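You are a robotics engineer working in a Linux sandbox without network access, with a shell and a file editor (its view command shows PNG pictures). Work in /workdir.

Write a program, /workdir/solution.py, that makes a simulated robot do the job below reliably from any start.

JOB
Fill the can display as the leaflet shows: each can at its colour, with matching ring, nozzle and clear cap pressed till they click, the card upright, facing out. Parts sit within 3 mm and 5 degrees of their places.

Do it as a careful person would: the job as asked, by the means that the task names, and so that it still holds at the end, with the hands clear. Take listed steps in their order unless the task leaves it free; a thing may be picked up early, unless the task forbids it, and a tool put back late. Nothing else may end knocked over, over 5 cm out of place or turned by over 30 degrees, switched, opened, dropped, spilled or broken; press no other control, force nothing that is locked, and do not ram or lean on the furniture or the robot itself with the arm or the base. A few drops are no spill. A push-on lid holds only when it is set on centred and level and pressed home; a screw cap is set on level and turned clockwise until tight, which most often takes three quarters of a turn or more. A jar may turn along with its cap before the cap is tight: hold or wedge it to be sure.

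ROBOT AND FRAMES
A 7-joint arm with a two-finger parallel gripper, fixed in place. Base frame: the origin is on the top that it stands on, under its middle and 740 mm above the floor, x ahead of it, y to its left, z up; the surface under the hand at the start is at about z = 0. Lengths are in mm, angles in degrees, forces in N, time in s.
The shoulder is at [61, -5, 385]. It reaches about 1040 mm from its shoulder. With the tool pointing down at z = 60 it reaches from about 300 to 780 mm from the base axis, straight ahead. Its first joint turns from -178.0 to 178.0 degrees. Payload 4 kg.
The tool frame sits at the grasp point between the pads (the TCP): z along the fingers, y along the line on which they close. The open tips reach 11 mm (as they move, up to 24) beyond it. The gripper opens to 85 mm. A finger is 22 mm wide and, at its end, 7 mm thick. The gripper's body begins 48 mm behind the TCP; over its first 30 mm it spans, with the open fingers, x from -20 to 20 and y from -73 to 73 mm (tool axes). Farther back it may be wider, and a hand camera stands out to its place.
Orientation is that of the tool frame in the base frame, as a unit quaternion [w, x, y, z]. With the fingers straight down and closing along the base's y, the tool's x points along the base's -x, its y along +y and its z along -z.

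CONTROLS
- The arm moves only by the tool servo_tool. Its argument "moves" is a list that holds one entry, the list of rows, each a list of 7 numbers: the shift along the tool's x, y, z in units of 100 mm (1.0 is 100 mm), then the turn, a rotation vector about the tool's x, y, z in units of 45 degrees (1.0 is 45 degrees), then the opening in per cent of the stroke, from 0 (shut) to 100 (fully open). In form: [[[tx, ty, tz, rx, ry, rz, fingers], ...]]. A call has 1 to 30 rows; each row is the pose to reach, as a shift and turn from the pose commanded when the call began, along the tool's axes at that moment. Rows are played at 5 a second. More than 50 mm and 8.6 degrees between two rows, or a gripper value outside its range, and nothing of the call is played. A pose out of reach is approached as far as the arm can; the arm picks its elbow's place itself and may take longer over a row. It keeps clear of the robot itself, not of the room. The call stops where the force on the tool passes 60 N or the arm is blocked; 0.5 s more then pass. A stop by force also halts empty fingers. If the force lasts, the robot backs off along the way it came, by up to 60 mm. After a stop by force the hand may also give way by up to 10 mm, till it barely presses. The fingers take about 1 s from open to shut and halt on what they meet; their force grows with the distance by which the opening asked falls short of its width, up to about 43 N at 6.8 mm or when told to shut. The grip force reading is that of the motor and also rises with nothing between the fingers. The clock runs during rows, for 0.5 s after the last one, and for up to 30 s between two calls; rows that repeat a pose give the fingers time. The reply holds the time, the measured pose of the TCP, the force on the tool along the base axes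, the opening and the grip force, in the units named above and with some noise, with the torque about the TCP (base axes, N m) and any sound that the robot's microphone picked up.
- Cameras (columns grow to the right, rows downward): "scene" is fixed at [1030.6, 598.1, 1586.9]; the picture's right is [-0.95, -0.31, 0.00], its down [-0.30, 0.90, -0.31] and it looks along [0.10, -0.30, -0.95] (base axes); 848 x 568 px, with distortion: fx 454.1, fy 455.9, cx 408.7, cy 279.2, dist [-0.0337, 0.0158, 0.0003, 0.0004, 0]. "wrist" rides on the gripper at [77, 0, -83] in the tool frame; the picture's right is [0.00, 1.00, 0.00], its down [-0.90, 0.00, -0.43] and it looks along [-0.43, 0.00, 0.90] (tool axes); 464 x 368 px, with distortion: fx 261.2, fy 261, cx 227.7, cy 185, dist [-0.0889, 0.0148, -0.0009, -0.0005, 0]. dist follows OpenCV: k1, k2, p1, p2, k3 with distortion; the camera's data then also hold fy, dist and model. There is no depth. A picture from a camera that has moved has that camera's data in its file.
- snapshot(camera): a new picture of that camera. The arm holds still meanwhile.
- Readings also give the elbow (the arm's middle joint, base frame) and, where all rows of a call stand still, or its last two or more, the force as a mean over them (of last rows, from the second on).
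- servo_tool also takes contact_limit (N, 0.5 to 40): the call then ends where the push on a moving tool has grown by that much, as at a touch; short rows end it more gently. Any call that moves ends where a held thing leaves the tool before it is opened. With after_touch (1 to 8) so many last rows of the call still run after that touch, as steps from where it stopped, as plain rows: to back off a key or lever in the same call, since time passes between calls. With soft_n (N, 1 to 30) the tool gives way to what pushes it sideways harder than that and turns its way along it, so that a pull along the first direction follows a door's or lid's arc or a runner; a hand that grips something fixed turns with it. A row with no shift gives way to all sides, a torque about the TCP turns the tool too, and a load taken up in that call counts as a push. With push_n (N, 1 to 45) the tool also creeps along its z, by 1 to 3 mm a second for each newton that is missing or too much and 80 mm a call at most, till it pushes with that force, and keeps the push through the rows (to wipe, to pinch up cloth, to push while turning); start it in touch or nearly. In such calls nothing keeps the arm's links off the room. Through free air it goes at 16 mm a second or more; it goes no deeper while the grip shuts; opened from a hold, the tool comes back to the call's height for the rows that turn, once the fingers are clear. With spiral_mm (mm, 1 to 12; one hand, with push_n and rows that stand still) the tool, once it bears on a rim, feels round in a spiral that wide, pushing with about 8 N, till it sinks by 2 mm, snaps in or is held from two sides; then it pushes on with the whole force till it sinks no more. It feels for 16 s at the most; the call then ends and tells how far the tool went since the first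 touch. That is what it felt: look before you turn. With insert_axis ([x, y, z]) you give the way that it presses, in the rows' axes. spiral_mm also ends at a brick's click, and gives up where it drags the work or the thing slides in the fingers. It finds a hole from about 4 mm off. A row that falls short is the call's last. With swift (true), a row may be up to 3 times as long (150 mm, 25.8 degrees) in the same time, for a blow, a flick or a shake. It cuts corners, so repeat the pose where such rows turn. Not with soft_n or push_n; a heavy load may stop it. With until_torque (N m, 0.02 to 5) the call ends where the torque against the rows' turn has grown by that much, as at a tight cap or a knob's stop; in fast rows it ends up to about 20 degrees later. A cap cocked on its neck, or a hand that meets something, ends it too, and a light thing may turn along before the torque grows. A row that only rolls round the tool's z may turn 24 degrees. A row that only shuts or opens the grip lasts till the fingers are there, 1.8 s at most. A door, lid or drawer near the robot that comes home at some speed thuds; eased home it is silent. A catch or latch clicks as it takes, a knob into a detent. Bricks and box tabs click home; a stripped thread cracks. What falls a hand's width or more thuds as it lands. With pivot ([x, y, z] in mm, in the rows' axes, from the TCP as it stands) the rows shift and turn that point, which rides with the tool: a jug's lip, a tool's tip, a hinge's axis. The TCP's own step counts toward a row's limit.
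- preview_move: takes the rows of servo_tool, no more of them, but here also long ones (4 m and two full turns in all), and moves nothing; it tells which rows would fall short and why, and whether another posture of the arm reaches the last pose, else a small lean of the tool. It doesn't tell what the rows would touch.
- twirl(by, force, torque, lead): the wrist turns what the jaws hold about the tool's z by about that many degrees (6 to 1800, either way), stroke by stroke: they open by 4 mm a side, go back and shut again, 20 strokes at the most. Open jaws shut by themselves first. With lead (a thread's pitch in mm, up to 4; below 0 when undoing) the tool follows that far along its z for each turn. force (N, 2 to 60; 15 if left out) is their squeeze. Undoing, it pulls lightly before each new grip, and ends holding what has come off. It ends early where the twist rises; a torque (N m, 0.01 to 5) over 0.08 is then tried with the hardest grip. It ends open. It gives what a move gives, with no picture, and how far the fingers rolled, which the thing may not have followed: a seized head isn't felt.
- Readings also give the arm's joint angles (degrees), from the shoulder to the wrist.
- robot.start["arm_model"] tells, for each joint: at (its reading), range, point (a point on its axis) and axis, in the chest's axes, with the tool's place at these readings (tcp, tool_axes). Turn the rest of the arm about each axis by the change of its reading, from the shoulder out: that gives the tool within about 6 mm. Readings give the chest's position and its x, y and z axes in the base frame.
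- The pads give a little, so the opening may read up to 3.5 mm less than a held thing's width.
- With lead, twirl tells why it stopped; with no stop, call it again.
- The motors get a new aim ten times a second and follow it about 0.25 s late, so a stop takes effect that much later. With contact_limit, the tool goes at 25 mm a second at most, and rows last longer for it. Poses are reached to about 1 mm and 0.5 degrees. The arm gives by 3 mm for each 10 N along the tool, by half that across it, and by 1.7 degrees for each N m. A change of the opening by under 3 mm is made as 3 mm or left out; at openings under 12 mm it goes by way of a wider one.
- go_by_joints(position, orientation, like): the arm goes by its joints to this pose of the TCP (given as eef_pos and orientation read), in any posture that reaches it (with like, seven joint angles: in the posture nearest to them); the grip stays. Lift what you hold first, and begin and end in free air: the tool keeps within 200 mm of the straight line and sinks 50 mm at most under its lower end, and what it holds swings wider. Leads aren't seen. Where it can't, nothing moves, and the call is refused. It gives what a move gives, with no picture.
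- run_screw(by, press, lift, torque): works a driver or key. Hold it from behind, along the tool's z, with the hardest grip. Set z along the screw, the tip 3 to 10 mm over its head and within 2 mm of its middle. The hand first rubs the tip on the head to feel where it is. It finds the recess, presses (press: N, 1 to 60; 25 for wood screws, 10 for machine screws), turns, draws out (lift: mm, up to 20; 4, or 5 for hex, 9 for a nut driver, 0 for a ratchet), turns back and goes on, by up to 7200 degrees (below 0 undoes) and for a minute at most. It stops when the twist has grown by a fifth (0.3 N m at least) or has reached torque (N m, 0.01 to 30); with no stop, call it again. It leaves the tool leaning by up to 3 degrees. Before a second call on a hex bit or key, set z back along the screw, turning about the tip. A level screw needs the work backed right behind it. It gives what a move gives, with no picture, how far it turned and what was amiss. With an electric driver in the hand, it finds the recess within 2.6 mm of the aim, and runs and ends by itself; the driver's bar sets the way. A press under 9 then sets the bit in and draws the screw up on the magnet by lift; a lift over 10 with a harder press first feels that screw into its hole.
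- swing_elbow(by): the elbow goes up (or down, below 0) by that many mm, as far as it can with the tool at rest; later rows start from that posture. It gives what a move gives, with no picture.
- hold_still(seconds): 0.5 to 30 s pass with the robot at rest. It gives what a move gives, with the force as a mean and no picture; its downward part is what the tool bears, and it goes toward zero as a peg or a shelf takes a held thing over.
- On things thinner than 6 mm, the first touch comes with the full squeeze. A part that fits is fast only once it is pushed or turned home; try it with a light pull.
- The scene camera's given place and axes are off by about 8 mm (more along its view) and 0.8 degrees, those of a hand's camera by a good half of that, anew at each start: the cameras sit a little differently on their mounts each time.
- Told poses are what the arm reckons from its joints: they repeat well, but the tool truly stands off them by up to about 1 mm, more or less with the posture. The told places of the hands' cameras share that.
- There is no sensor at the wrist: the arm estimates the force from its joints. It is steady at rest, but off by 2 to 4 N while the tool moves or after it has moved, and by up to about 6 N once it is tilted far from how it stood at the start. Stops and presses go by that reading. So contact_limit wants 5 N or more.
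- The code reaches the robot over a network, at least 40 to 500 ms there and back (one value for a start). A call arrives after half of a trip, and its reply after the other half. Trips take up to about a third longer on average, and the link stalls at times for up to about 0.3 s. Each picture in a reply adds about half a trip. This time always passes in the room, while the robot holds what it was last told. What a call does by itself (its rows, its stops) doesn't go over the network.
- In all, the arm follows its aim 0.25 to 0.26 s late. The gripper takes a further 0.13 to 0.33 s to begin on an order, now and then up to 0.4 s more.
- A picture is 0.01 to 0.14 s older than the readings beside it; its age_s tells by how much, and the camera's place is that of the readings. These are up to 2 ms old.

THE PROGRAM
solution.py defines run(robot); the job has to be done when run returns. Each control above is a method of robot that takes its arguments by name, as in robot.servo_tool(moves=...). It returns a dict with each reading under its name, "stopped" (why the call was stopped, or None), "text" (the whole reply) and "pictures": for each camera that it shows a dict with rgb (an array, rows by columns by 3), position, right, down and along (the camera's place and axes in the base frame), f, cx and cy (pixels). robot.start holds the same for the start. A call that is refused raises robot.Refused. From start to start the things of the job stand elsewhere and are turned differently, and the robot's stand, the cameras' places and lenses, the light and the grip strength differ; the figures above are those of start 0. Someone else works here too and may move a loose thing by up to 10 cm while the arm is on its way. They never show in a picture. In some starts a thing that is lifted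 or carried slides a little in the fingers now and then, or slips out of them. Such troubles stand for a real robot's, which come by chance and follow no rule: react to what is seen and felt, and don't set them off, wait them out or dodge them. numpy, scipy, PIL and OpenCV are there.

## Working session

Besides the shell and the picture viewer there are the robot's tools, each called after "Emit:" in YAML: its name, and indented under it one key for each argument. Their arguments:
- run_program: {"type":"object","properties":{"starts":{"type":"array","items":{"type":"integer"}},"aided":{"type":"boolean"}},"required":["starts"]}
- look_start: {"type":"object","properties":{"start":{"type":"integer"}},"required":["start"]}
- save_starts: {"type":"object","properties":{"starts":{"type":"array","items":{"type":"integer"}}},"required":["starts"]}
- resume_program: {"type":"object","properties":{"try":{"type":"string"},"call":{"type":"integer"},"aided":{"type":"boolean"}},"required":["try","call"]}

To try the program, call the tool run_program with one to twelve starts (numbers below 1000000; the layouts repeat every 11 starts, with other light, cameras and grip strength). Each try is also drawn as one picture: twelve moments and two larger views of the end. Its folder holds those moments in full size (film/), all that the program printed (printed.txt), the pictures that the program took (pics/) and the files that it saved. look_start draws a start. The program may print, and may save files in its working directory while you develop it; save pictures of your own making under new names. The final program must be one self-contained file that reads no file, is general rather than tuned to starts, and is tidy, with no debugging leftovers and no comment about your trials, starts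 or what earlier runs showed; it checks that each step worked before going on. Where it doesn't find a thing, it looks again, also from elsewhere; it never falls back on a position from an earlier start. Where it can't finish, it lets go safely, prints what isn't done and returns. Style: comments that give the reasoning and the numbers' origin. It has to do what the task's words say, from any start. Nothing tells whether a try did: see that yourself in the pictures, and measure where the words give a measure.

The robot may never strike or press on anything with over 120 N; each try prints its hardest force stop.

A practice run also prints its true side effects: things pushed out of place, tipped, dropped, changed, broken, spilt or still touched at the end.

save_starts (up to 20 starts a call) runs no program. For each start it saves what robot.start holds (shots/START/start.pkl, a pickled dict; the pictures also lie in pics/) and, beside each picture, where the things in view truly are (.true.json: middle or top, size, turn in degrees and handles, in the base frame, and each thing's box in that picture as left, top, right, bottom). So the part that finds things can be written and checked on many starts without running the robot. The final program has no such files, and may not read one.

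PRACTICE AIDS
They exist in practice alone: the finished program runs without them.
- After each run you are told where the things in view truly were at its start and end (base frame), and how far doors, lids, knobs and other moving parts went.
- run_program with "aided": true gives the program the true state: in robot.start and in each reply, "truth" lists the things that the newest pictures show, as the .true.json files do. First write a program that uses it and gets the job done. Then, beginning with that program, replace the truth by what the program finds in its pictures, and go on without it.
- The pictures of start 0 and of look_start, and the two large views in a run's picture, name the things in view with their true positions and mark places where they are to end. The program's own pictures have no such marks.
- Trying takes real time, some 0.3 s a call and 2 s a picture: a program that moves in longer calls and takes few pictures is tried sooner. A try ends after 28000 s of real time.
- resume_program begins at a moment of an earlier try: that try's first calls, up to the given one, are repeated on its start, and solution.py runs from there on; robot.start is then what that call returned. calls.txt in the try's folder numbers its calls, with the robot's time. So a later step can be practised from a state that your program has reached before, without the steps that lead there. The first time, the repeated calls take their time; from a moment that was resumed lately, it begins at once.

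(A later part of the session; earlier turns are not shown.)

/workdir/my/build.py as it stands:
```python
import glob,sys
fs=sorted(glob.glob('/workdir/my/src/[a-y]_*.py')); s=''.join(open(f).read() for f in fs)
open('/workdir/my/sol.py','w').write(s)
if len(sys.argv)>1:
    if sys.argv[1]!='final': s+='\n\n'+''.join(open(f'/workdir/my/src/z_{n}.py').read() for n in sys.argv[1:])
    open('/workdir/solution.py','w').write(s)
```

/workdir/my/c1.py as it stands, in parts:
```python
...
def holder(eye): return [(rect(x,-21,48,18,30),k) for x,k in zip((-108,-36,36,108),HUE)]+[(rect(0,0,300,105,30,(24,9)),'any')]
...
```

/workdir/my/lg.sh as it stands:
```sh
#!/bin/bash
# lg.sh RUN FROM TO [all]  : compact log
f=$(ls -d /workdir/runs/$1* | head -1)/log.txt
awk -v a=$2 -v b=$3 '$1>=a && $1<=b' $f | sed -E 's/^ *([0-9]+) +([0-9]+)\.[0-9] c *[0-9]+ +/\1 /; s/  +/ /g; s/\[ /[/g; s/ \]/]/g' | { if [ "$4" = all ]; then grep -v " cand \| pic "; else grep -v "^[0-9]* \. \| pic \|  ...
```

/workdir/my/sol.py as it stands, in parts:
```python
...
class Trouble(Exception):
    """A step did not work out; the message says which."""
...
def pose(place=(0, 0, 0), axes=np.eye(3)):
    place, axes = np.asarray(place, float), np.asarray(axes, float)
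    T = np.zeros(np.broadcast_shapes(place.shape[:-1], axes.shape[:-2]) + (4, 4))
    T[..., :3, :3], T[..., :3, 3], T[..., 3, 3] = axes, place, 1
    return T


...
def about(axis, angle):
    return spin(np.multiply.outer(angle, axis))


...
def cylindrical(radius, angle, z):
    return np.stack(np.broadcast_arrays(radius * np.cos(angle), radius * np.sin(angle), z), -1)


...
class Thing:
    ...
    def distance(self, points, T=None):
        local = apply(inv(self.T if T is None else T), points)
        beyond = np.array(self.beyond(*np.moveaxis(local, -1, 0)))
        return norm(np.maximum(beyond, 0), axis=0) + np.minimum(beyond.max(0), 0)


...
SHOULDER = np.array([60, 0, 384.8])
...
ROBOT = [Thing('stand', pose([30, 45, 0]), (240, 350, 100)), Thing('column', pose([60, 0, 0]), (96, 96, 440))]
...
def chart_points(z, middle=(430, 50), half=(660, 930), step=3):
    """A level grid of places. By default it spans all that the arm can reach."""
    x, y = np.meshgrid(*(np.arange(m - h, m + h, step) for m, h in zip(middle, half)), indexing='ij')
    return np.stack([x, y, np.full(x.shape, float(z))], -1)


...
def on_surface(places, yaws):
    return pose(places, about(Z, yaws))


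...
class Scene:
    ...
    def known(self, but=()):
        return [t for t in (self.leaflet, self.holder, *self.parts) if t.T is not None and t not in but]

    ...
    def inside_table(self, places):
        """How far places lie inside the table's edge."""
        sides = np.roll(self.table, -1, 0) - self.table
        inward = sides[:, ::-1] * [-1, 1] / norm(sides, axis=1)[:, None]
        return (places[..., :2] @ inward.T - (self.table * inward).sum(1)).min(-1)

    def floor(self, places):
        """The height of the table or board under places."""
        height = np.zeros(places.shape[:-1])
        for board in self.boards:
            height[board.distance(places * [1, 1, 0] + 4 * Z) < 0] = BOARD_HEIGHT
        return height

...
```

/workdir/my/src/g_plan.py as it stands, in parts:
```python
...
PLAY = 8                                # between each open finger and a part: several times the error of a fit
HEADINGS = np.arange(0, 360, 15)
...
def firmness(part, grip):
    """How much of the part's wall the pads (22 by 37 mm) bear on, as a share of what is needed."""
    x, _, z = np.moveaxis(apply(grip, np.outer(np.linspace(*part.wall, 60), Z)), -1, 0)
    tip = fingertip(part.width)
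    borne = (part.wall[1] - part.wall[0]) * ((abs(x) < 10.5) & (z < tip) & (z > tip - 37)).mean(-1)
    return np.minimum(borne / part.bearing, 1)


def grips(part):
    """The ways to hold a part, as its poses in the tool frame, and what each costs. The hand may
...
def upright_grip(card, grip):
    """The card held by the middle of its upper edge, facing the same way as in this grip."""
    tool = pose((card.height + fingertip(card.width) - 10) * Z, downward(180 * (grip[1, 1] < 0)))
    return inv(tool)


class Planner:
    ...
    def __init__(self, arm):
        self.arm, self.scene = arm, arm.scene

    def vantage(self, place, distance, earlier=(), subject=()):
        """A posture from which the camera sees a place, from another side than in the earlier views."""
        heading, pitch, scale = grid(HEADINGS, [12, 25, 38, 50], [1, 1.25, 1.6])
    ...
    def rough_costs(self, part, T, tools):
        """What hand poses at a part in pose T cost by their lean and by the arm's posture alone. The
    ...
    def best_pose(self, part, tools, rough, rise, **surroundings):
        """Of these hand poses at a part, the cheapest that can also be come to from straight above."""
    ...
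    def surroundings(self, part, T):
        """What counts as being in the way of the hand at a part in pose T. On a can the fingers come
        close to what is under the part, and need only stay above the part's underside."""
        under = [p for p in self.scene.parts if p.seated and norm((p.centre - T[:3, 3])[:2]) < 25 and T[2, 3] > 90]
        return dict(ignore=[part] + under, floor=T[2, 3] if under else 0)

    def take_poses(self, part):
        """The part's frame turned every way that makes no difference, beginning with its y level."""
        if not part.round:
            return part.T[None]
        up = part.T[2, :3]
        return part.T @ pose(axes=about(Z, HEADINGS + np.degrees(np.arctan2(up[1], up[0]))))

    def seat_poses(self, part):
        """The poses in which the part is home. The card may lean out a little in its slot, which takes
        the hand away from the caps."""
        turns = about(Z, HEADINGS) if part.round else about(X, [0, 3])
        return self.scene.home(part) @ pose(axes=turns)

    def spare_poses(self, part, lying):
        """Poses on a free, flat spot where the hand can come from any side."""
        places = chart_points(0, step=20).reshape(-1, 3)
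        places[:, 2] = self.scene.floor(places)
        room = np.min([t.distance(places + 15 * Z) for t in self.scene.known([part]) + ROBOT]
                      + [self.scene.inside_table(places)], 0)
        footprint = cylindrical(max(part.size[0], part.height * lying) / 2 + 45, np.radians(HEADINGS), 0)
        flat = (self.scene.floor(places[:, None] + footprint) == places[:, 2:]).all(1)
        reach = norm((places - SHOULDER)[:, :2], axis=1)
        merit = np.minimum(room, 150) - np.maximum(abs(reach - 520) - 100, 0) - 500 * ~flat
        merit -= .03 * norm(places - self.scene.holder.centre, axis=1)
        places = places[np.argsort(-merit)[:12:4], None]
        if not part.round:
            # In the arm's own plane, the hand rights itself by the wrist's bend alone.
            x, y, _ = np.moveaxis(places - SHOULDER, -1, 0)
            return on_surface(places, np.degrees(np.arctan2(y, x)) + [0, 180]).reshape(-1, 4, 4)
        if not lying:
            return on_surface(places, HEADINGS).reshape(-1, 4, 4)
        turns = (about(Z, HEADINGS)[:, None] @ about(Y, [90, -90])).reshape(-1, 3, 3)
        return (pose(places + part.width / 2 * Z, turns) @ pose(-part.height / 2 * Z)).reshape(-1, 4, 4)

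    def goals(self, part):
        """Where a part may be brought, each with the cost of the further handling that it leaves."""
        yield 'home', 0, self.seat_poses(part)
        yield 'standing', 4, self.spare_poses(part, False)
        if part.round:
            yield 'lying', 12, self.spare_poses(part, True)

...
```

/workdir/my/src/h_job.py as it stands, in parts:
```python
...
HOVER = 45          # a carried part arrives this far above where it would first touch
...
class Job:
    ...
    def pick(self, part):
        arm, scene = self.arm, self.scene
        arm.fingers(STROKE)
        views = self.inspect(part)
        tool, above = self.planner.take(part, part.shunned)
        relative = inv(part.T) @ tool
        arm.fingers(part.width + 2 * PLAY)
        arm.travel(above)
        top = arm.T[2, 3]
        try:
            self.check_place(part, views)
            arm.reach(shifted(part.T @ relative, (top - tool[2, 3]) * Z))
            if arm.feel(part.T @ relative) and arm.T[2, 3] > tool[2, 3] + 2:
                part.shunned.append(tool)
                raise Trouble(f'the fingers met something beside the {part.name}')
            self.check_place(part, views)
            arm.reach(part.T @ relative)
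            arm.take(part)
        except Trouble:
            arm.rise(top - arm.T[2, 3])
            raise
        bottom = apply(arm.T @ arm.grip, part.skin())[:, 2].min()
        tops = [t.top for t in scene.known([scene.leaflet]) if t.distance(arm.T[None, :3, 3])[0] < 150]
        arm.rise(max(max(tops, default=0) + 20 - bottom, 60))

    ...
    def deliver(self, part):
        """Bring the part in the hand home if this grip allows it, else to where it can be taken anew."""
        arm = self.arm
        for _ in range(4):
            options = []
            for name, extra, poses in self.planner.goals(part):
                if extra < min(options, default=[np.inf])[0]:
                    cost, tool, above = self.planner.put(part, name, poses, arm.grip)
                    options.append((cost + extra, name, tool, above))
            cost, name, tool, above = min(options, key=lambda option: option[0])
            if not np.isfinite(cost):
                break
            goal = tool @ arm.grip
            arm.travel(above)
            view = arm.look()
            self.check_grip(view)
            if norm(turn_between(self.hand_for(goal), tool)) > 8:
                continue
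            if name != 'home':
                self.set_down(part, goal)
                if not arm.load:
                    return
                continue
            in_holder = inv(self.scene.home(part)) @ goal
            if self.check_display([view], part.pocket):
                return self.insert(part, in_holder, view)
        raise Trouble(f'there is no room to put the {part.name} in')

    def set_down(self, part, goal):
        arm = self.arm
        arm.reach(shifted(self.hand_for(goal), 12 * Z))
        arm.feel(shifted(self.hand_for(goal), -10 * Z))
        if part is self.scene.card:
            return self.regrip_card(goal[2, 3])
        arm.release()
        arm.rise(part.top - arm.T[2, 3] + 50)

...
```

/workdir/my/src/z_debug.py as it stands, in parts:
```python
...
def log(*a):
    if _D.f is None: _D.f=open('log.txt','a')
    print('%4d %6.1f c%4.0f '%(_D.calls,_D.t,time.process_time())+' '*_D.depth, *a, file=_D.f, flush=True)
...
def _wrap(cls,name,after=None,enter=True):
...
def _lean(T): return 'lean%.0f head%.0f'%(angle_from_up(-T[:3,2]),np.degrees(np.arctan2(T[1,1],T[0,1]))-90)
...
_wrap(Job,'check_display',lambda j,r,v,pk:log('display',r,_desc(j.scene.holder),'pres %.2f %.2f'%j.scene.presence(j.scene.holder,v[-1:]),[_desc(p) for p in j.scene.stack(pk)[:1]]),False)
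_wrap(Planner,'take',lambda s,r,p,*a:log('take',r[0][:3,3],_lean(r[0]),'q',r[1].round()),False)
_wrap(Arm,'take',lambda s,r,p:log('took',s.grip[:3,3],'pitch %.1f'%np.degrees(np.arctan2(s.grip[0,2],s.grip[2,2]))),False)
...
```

```bash
cd /workdir/my; python - <<'EOF'
p='src/g_plan.py'; s=open(p).read()
a=s.index("    def spare_poses(self"); 
s=s[:a]+'''    def spare_places(self, part, radius):
        """A few free, flat spots within easy reach, well apart, and their bearings from the arm."""
        places = chart_points(0, step=20).reshape(-1, 3)
        places[:, 2] = self.scene.floor(places)
        room = np.min([t.distance(places + 15 * Z) for t in self.scene.known([part]) + ROBOT]
                      + [self.scene.inside_table(places)], 0)
        footprint = cylindrical(radius + 30, np.radians(HEADINGS), 0)
        flat = (self.scene.floor(places[:, None] + footprint) == places[:, 2:]).all(1)
        x, y, _ = (places - SHOULDER).T
        merit = np.minimum(room, 150) - np.maximum(abs(np.hypot(x, y) - 520) - 80, 0)
        merit -= .03 * norm(places - self.scene.holder.centre, axis=1) + 1000 * (~flat | (room < radius + 25))
        chosen = []
        while len(chosen) < 3 and merit.max() > -500:
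            chosen.append(merit.argmax())
            merit[norm(places - places[chosen[-1]], axis=1) < 130] = -np.inf
        if not chosen:
            raise Trouble(f'there is no free spot for the {part.name}')
        return places[chosen, None], np.degrees(np.arctan2(y, x))[chosen, None]

    def standing_poses(self, part):
        """The card stands in the arm's own plane, where the hand rights itself by the wrist's bend alone."""
        places, bearings = self.spare_places(part, part.size[0] / 2)
        return on_surface(places, bearings + (HEADINGS if part.round else [0, 180])).reshape(-1, 4, 4)

    def lying_poses(self, part):
        """The ways to lay a part down from which it is best stood up."""
        places, bearings = self.spare_places(part, part.height / 2)
        poses = on_surface(places + part.width / 2 * Z, bearings + np.arange(0, 360, 90)).reshape(-1, 4, 4)
        poses, trial, costs = poses @ pose(-part.height / 2 * X, about(Y, 90)), copy.copy(part), []
        for trial.T in poses:
            costs.append(self.take(trial, self.goals[:2])[0])
        poses = poses[np.argsort(costs)[:np.isfinite(costs).sum().clip(1, 3)]]
        return np.vstack([poses, poses @ pose(axes=about(Z, 180))])

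    def put(self, part, goal, poses, grip):
        """Cost, hand pose and posture above it for bringing a part in this grip to one of a goal's poses."""
        tools = poses @ inv(grip)
        cost, tool, above = self.best_pose(part, tools, self.rough_costs(part, poses[0], tools), part.entry + HOVER,
                                           play=6, **self.surroundings(part, poses[0]))
        if goal == self.seat_poses and part.snaps:
            cost += 15 * max(.85 - firmness(part, grip), 0)         # a push would twist it out of a scant grip
        if goal != self.seat_poses and not part.round and np.isfinite(cost):
            cost += self.put(part, self.seat_poses, self.seat_poses(part), upright_grip(part, grip))[0]
        return cost, tool, above

    def bring(self, part, grip):
        """Whether a part in this grip is best brought straight home, the hand pose for putting it,
        and the posture above that."""
        best = np.inf, False, None, None
        for goal, extra in self.goals[:2 + part.round]:
            if extra < best[0]:
                cost, tool, above = self.put(part, goal, goal(part), grip)
                if cost + extra < best[0]:
                    best = cost + extra, goal == self.seat_poses, tool, above
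        if best[2] is None:
            raise Trouble(f'the hand finds no room to put the {part.name}')
        return best[1:]

    def take(self, part, goals=None):
        """The cost, the hand pose at which to take a part, and the posture above it: chosen together
        with the pose for putting it, since the grip is the same for both."""
        held, weakness = grips(part)
        tools = self.take_poses(part) @ inv(held)[:, None]
        rough = self.rough_costs(part, part.T, tools)
        for tool in part.shunned:
            rough += 3 * (abs(tools[..., :3, :3] - tool[:3, :3]).max((-1, -2)) < .45)
        usable = np.flatnonzero(np.isfinite(rough.min(1)))
        best = np.inf, None, None
        for goal, extra in goals or self.goals[:2 + part.round]:
            if extra >= best[0] or not len(usable):
                break
            poses = goal(part)
            turned = self.rough_costs(part, poses[0], poses @ inv(held[usable])[:, None]).min(1)
            bounds = extra + weakness[usable] + rough[usable].min(1) + turned
            for bound, i in sorted(zip(bounds, usable))[:100]:
                if bound >= best[0]:
                    break
                rise = max(part.top - tools[i, rough[i].argmin(), 2, 3] + 45, 50)
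                cost, tool, joints = self.best_pose(part, tools[i], rough[i], rise,
                                                    play=PLAY, **self.surroundings(part, part.T))
                cost += extra + weakness[i]
                if cost < best[0]:
                    cost += self.put(part, goal, poses, held[i])[0]
                if cost < best[0]:
                    best = cost, tool, joints
        return best
'''
s=s.replace('''        self.arm, self.scene = arm, arm.scene
''','''        self.arm, self.scene = arm, arm.scene
        # Where a part may be brought, each with the cost of the further handling that it leaves.
        self.goals = [(self.seat_poses, 0), (self.standing_poses, 4), (self.lying_poses, 12)]
''')
open(p,'w').write(s)
p='src/h_job.py'; s=open(p).read()
s=s.replace('''        tool, above = self.planner.take(part, part.shunned)
''','''        _, tool, above = self.planner.take(part)
        if tool is None:
            raise Trouble(f'the hand finds no room to take the {part.name}')
''')
a=s.index("            options = []\n"); b=s.index("            goal = tool @ arm.grip")
s=s[:a]+"            home, tool, above = self.planner.bring(part, arm.grip)\n"+s[b:]
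s=s.replace("            if name != 'home':\n","            if not home:\n")
s=s.replace("raise Trouble(f'there is no room to put the {part.name} in')","raise Trouble(f'the {part.name} could not be brought to its place')")
open(p,'w').write(s)
p='src/z_debug.py'; s=open(p).read()
s=s.replace("_wrap(Planner,'take',lambda s,r,p,*a:log('take',r[0][:3,3],_lean(r[0]),'q',r[1].round()),False)","_wrap(Planner,'take',lambda s,r,p,*a:a or r[1] is None or log('take c%.1f'%r[0],r[1][:3,3],_lean(r[1]),'q',r[2].round()),False)\n_wrap(Planner,'bring',lambda s,r,p,*a:log('bring',r[0],r[1][:3,3],_lean(r[1]),'q',r[2].round()),False)")
open(p,'w').write(s)
EOF
python dry.py 5 9 1 2 4 8 7 6
```

```text
9 calls 340 pics 126 sim 752 cpu 21 [rcan L20 h-227 g30 L20 g28 SETDOWN] [rcan L30 h-132 g23 L60 g14] [ccar L20 h-225 g56 L20 g52 SETDOWN] [ccar L0 h-106 g69 L3 g5] 
 
1 calls 330 pics 121 sim 736 cpu 6 [gcan L50 h-225 g22 L40 g21] [ccar L40 h-45 g13 L40 g43 SETDOWN] [ccar L0 h-145 g69 L3 g5] 
 
2 calls 323 pics 121 sim 720 cpu 6 [ycan L30 h-45 g47 L30 g19] [ccap L30 h-120 g25 L30 g27] [ccar L40 h-49 g48 L40 g51 SETDOWN] [ccar L0 h-121 g69 L3 g5] 
 
4 calls 326 pics 121 sim 706 cpu 5 [ccar L20 h-46 g56 L20 g25 SETDOWN] [ccar L0 h-156 g69 L3 g5] 
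 
8 calls 328 pics 121 sim 737 cpu 5 [ccar L20 h-36 g60 L20 g51 SETDOWN] [ccar L0 h-231 g50 L3 g5] 
 
7 calls 326 pics 119 sim 742 cpu 4 [rcan L35 h-269 g17 L60 g45] [ccar L0 h-93 g67 L3 g4] 
 
5 calls 256 pics 91 sim 564 cpu 47 [ycan L30 h-195 g85 L30 g16] [nnoz L20 h-124 g10 L20 g2 SETDOWN] [nnoz L0 h-118 g17 L0 g17 SETDOWN] [nnoz L0 h-118 g17 L0 g17 SETDOWN] [nnoz L0 h-118 g17 L0 g17 SETDOWN] [nnoz L0 h-118 g17 L0 g17 SETDOWN] [nnoz L0 h-118 g17 L0 g17 SETDOWN] [nnoz L0 h-118 g17 L0 g17 SETDOWN] 
FAIL the nozzle could not be fitted  
 
6 calls 309 pics 119 sim 688 cpu 4 [rcan L30 h-195 g33 L30 g18] [ccar L0 h82 g67 L3 g4] 
 
```

```bash
cd /workdir/my; sed -i 's/arm.feel(shifted(self.hand_for(goal), -10 \* Z))/arm.feel(shifted(self.hand_for(goal), -6 * Z))/' src/h_job.py; python dry.py 5; cd ..; python my/build.py debug
```

```text
5 calls 345 pics 126 sim 779 cpu 11 [ycan L30 h-195 g85 L30 g16] [nnoz L20 h-124 g10 L20 g18 SETDOWN] [nnoz L30 h-118 g10 L60 g17] [ccar L30 h-42 g23 L30 g38 SETDOWN] [ccar L0 h-146 g69 L3 g5] 
 
```

Emit:
run_program:
  starts: [0,5,7,1]
  aided: true

```text
start 0: the program ran to its end; ended at 713 s after 380 calls; force stops 0; side effects: none; picture: runs/014_start0/film.png
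truly, at the start (base frame, mm): can display holder middle [505.0, 114.0, 15.0], turned -30.0 degrees; red pocket can middle [406.0, -227.0, 71.0], turned 144.0 degrees; yellow pocket can middle [510.0, -186.0, 71.0], turned -177.0 degrees; green pocket can middle [414.0, -133.0, 71.0], turned -153.0 degrees; blue pocket can middle [551.0, -112.0, 71.0], turned -168.0 degrees; display card middle [603.0, -178.0, 41.0], turned 83.0 degrees; red colour ring middle [538.0, 316.0, 14.0], turned 101.0 degrees; spray nozzle middle [605.0, 412.0, 16.0], turned 90.0 degrees; clear overcap middle [619.0, 516.0, 28.0], turned 80.0 degrees; yellow colour ring middle [366.0, 293.0, 6.0], turned 81.0 degrees; spray nozzle middle [528.0, 412.0, 16.0], turned 90.0 degrees; clear overcap middle [534.0, 460.0, 28.0], turned 177.0 degrees; green colour ring middle [653.0, 432.0, 11.0], turned -86.0 degrees; spray nozzle middle [500.0, 415.0, 16.0], turned 170.0 degrees; clear overcap middle [384.0, 565.0, 20.0], turned 106.0 degrees; blue colour ring middle [464.0, 327.0, 14.0], turned 139.0 degrees
truly, at the end (base frame, mm): can display holder middle [505.0, 114.0, 15.0], turned -30.0 degrees; red pocket can middle [422.0, 185.0, 71.0], turned -147.0 degrees; yellow pocket can middle [483.0, 148.0, 71.0], turned -166.0 degrees; green pocket can middle [545.0, 112.0, 71.0], turned -118.0 degrees; blue pocket can middle [607.0, 75.0, 71.0], turned -137.0 degrees; display card middle [603.0, -178.0, 41.0], turned 83.0 degrees; red colour ring middle [422.0, 185.0, 118.0], turned 101.0 degrees; spray nozzle middle [606.0, 412.0, 16.0], turned 90.0 degrees; clear overcap middle [619.0, 516.0, 28.0], turned 80.0 degrees; yellow colour ring middle [483.0, 148.0, 118.0], turned 4.0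 degrees; spray nozzle middle [529.0, 412.0, 16.0], turned 90.0 degrees; clear overcap middle [534.0, 460.0, 28.0], turned 177.0 degrees; green colour ring middle [545.0, 112.0, 118.0], turned -23.0 degrees; spray nozzle middle [189.0, 543.0, 8.0], turned -82.0 degrees; clear overcap middle [384.0, 565.0, 20.0], turned 106.0 degrees; blue colour ring middle [607.0, 75.0, 118.0], turned 113.0 degrees
the nozzle is no longer where it was; trying again
the nozzle is no longer where it was; trying again
737, in _fit_part
    log('#### PART',p.name,p.pocket); _fp(j,p)
                                      ~~~^^^^^
  File "solution.py", line 1617, in fit_part
    self.pick(part)
    ~~~~~~~~~^^^^^^
  File "solution.py", line 1696, in g
    try: r=f(self,*a,**k)
           ~^^^^^^^^^^^^^
  File "solution.py", line 1460, in pick
    self.check_place(part, views)
    ~~~~~~~~~~~~~~~~^^^^^^^^^^^^^
  File "solution.py", line 1700, in g
    if _D.troubles>=_MAXT: raise RuntimeError('too many troubles')
                           ^^^^^^^^^^^^^^^^^^^^^^^^^^^^^^^^^^^^^^^
RuntimeError: too many troubles

start 5: the program ran to its end; ended at 28 s after 19 calls; force stops 0; side effects: none; picture: runs/014_start5/film.png
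truly, at the start (base frame, mm): can display holder middle [622.0, 51.0, 15.0], turned -8.0 degrees; red pocket can middle [819.0, -224.0, 71.0], turned 79.0 degrees; yellow pocket can middle [889.0, -304.0, 63.0], turned 169.0 degrees; green pocket can middle [741.0, -165.0, 71.0], turned 121.0 degrees; blue pocket can middle [790.0, -103.0, 71.0], turned 162.0 degrees; display card middle [896.0, -50.0, 41.0], turned 138.0 degrees; red colour ring middle [511.0, 221.0, 14.0], turned 17.0 degrees; spray nozzle middle [526.0, 331.0, 16.0], turned 135.0 degrees; clear overcap middle [432.0, 407.0, 26.0], turned -29.0 degrees; yellow colour ring middle [383.0, 117.0, 14.0], turned 27.0 degrees; spray nozzle middle [501.0, 296.0, 16.0], turned -47.0 degrees; clear overcap middle [296.0, 313.0, 20.0], turned -146.0 degrees; green colour ring middle [628.0, 283.0, 10.0], turned 45.0 degrees; spray nozzle middle [422.0, 197.0, 16.0], turned 162.0 degrees; clear overcap middle [363.0, 257.0, 28.0], turned 49.0 degrees; blue colour ring middle [448.0, 151.0, 14.0], turned -83.0 degrees
truly, at the end (base frame, mm): can display holder middle [622.0, 51.0, 15.0], turned -8.0 degrees; red pocket can middle [819.0, -224.0, 71.0], turned 79.0 degrees; yellow pocket can middle [889.0, -304.0, 63.0], turned 169.0 degrees; green pocket can middle [741.0, -165.0, 71.0], turned 121.0 degrees; blue pocket can middle [790.0, -103.0, 71.0], turned 162.0 degrees; display card middle [896.0, -50.0, 41.0], turned 138.0 degrees; red colour ring middle [511.0, 221.0, 14.0], turned 17.0 degrees; spray nozzle middle [526.0, 331.0, 16.0], turned 135.0 degrees; clear overcap middle [432.0, 407.0, 26.0], turned -29.0 degrees; yellow colour ring middle [383.0, 117.0, 14.0], turned 27.0 degrees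; spray nozzle middle [501.0, 296.0, 16.0], turned -47.0 degrees; clear overcap middle [296.0, 313.0, 20.0], turned -146.0 degrees; green colour ring middle [628.0, 283.0, 10.0], turned 45.0 degrees; spray nozzle middle [422.0, 197.0, 16.0], turned 162.0 degrees; clear overcap middle [363.0, 257.0, 28.0], turned 49.0 degrees; blue colour ring middle [448.0, 151.0, 14.0], turned -83.0 degrees
Stopped: the arm did not get through (the arm was blocked; the commanded pose is now the measured one).
Not done: red can, yellow can, green can, blue can, red ring, yellow ring, green ring, blue ring, nozzle, nozzle, nozzle, nozzle, cap, cap, cap, cap, card.

start 7: the program ran to its end; ended at 229 s after 101 calls; force stops 0; side effects: none; picture: runs/014_start7/film.png
truly, at the start (base frame, mm): can display holder middle [384.0, 344.0, 15.0], turned 71.0 degrees; red pocket can middle [281.0, -119.0, 22.0], turned -179.0 degrees; yellow pocket can middle [363.0, -72.0, 63.0], turned 46.0 degrees; green pocket can middle [267.0, 132.0, 71.0], turned 137.0 degrees; blue pocket can middle [392.0, 132.0, 71.0], turned 112.0 degrees; display card middle [441.0, 49.0, 41.0], turned 87.0 degrees; red colour ring middle [364.0, 550.0, 14.0], turned -74.0 degrees; spray nozzle middle [456.0, 612.0, 16.0], turned 90.0 degrees; clear overcap middle [415.0, 759.0, 20.0], turned 4.0 degrees; yellow colour ring middle [225.0, 548.0, 14.0], turned 90.0 degrees; spray nozzle middle [369.0, 617.0, 16.0], turned 145.0 degrees; clear overcap middle [456.0, 693.0, 28.0], turned 5.0 degrees; green colour ring middle [456.0, 548.0, 14.0], turned 90.0 degrees; spray nozzle middle [302.0, 612.0, 16.0], turned 90.0 degrees; clear overcap middle [254.0, 676.0, 28.0], turned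 -45.0 degrees; blue colour ring middle [302.0, 548.0, 14.0], turned 90.0 degrees
truly, at the end (base frame, mm): can display holder middle [384.0, 344.0, 15.0], turned 71.0 degrees; red pocket can middle [281.0, -119.0, 22.0], turned -179.0 degrees; yellow pocket can middle [363.0, -72.0, 63.0], turned 46.0 degrees; green pocket can middle [379.0, 384.0, 71.0], turned 171.0 degrees; blue pocket can middle [392.0, 132.0, 71.0], turned 112.0 degrees; display card middle [441.0, 49.0, 41.0], turned 87.0 degrees; red colour ring middle [364.0, 550.0, 14.0], turned -74.0 degrees; spray nozzle middle [456.0, 612.0, 16.0], turned 90.0 degrees; clear overcap middle [415.0, 759.0, 20.0], turned 4.0 degrees; yellow colour ring middle [225.0, 548.0, 14.0], turned 90.0 degrees; spray nozzle middle [369.0, 617.0, 16.0], turned 145.0 degrees; clear overcap middle [456.0, 693.0, 28.0], turned 5.0 degrees; green colour ring middle [456.0, 548.0, 14.0], turned 90.0 degrees; spray nozzle middle [302.0, 612.0, 16.0], turned 90.0 degrees; clear overcap middle [254.0, 676.0, 28.0], turned -45.0 degrees; blue colour ring middle [302.0, 548.0, 14.0], turned 90.0 degrees
the red can is no longer where it was; trying again
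the red can is no longer where it was; trying again
737, in _fit_part
    log('#### PART',p.name,p.pocket); _fp(j,p)
                                      ~~~^^^^^
  File "solution.py", line 1617, in fit_part
    self.pick(part)
    ~~~~~~~~~^^^^^^
  File "solution.py", line 1696, in g
    try: r=f(self,*a,**k)
           ~^^^^^^^^^^^^^
  File "solution.py", line 1460, in pick
    self.check_place(part, views)
    ~~~~~~~~~~~~~~~~^^^^^^^^^^^^^
  File "solution.py", line 1700, in g
    if _D.troubles>=_MAXT: raise RuntimeError('too many troubles')
                           ^^^^^^^^^^^^^^^^^^^^^^^^^^^^^^^^^^^^^^^
RuntimeError: too many troubles

start 1: the program ran to its end; ended at 30 s after 17 calls; force stops 0; side effects: browser leaf1 is still touched; picture: runs/014_start1/film.png
truly, at the start (base frame, mm): can display holder middle [682.0, 90.0, 15.0], turned 124.0 degrees; red pocket can middle [806.0, -217.0, 71.0], turned -42.0 degrees; yellow pocket can middle [874.0, -147.0, 71.0], turned -116.0 degrees; green pocket can middle [656.0, -76.0, 22.0], turned -136.0 degrees; blue pocket can middle [787.0, -94.0, 71.0], turned -129.0 degrees; display card middle [909.0, -89.0, 41.0], turned 135.0 degrees; red colour ring middle [506.0, 250.0, 14.0], turned 57.0 degrees; spray nozzle middle [526.0, 330.0, 16.0], turned 135.0 degrees; clear overcap middle [467.0, 406.0, 28.0], turned 160.0 degrees; yellow colour ring middle [415.0, 88.0, 14.0], turned 93.0 degrees; spray nozzle middle [471.0, 276.0, 16.0], turned 135.0 degrees; clear overcap middle [407.0, 346.0, 28.0], turned -92.0 degrees; green colour ring middle [571.0, 285.0, 14.0], turned 135.0 degrees; spray nozzle middle [417.0, 222.0, 16.0], turned 135.0 degrees; clear overcap middle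 [298.0, 317.0, 20.0], turned -173.0 degrees; blue colour ring middle [455.0, 196.0, 14.0], turned -60.0 degrees
truly, at the end (base frame, mm): can display holder middle [682.0, 90.0, 15.0], turned 124.0 degrees; red pocket can middle [806.0, -217.0, 71.0], turned -42.0 degrees; yellow pocket can middle [874.0, -147.0, 71.0], turned -116.0 degrees; green pocket can middle [656.0, -76.0, 22.0], turned -136.0 degrees; blue pocket can middle [787.0, -94.0, 71.0], turned -129.0 degrees; display card middle [909.0, -89.0, 41.0], turned 135.0 degrees; red colour ring middle [506.0, 250.0, 14.0], turned 57.0 degrees; spray nozzle middle [526.0, 330.0, 16.0], turned 135.0 degrees; clear overcap middle [467.0, 406.0, 28.0], turned 160.0 degrees; yellow colour ring middle [415.0, 88.0, 14.0], turned 93.0 degrees; spray nozzle middle [471.0, 276.0, 16.0], turned 135.0 degrees; clear overcap middle [407.0, 346.0, 28.0], turned -92.0 degrees; green colour ring middle [571.0, 285.0, 14.0], turned 135.0 degrees; spray nozzle middle [417.0, 222.0, 16.0], turned 135.0 degrees; clear overcap middle [298.0, 317.0, 20.0], turned -173.0 degrees; blue colour ring middle [455.0, 196.0, 14.0], turned -60.0 degrees
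Stopped: the arm did not get through (None).
Not done: red can, yellow can, green can, blue can, red ring, yellow ring, green ring, blue ring, nozzle, nozzle, nozzle, nozzle, cap, cap, cap, cap, card.
```

```bash
cd /workdir; W=260 my/lg.sh 014_start5 0 19 all; echo; W=260 my/lg.sh 014_start1 0 19 all
```

```text
0 > survey
1 . servo 2 [278.9 466.6 279.6] F [-0. -0.2 0.] op 85.1 g 0.0 q 
2 . servo 6 [278.9 465.8 400.7] F [0.3 -0.4 -0.5] op 85.1 g 0.0 q 
2 > sweep
3 . go_by [389.3 17.4 423.7] F [-0.3 0.7 0.6] op 85.1 g 0.0 q [4 -4 1 108 0 66 0] 
5 . go_by [345. -164.6 423.3] F [-0.1 0.6 0.6] op 85.1 g 0.0 q [-30 -4 0 109 0 65 0] 
7 . go_by [209.3 -293.9 423.7] F [-0.2 0.2 -0.4] op 85.1 g 0.1 q [-60 -4 4 108 0 65 0] 
9 . go_by [424.9 -364.6 386.4] F [-1. 0.8 0.7] op 85.1 g 0.1 q [-47 8 -2 117 2 14 -2] 
11 . go_by [558.5 -133.5 386.4] F [-0.1 -0.3 1.5] op 85.1 g 0.0 q [-16 8 -1 117 0 14 0] 
13 . go_by [557.8 134. 386.3] F [0.1 0.2 1.] op 85.1 g 0.1 q [11 8 -4 117 3 15 -3] 
15 . go_by [424.8 364.6 386.] F [1.9 -0.7 1.] op 85.1 g 0.0 q [42 8 -2 117 1 14 -1] 
17 . go_by [217.6 494.3 386.] F [1.1 -0.6 1.5] op 85.1 g 0.1 q [72 8 0 117 1 14 0] 
19 . go_by [213.6 475.9 379.3] F [1.1 0.7 0.7] op 85.1 g 0.0 q [71 7 -1 117 0 19 0] the arm was blocked; the commanded pose is now the measured one 
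19 !! TROUBLE the arm did not get through (the arm was blocked; the commanded pose is now the measured one)
19 END

0 > survey
1 . servo 2 [542.8 -31.8 259.8] F [0. 0. 0.] op 85.2 g 0.1 q 
2 . servo 7 [542.8 -32.2 400.6] F [0.6 -0.4 1.4] op 85.2 g 0.0 q 
2 > sweep
3 . go_by [389.3 17.3 423.7] F [0.1 -0.4 -0.3] op 85.2 g 0.1 q [4 -4 1 108 0 66 0] 
5 . go_by [345.7 -165. 423.4] F [0.4 0.2 -0.1] op 85.2 g 0.1 q [-31 -4 0 108 0 66 0] 
7 . go_by [209.6 -293.7 423.4] F [0.4 0.4 -0.2] op 85.2 g 0.0 q [-64 -4 -1 108 0 65 1] 
9 . go_by [424.7 -365. 386.] F [-1.5 0. -0.4] op 85.2 g 0.0 q [-46 8 -1 117 -1 15 1] 
11 . go_by [558. -133.4 386.8] F [-1. -1.3 -1.8] op 85.2 g 0.0 q [-17 8 -2 117 2 15 -2] 
13 . go_by [558.3 133.5 386.1] F [0.4 -2.3 -1.9] op 85.2 g 0.2 q [14 8 -1 117 1 15 -1] 
15 . go_by [424.4 364.6 386.6] F [1. -0.2 -1.7] op 85.2 g 0.0 q [43 8 -3 117 3 15 -3] 
17 . go_by [218.8 493.8 387.] F [1. -1. 0.2] op 85.2 g 0.0 q [70 8 -3 117 4 15 -4] 
17 !! TROUBLE the arm did not get through (None)
17 END
```

View /workdir/runs/014_start1/film.png

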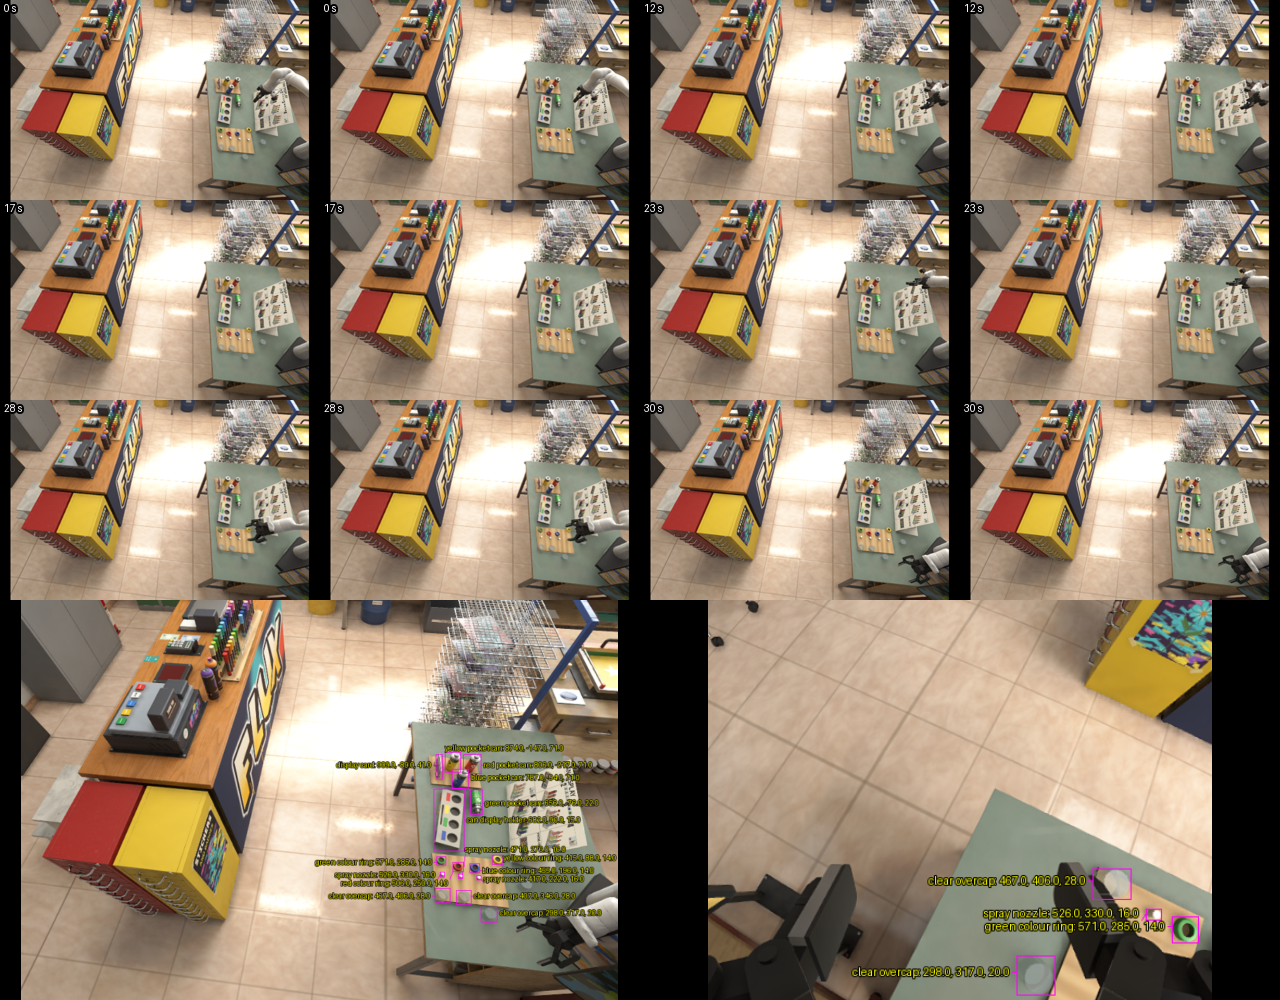

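```bash
cd /workdir/my; wc -l src/*.py
```

```text
   81 src/a_geometry.py
  219 src/b_things.py
   90 src/c_armmodel.py
  184 src/d_vision.py
  304 src/e_scene.py
  214 src/f_arm.py
  207 src/g_plan.py
  346 src/h_job.py
  103 src/z_debug.py
   26 src/z_exp1.py
 1774 total
```

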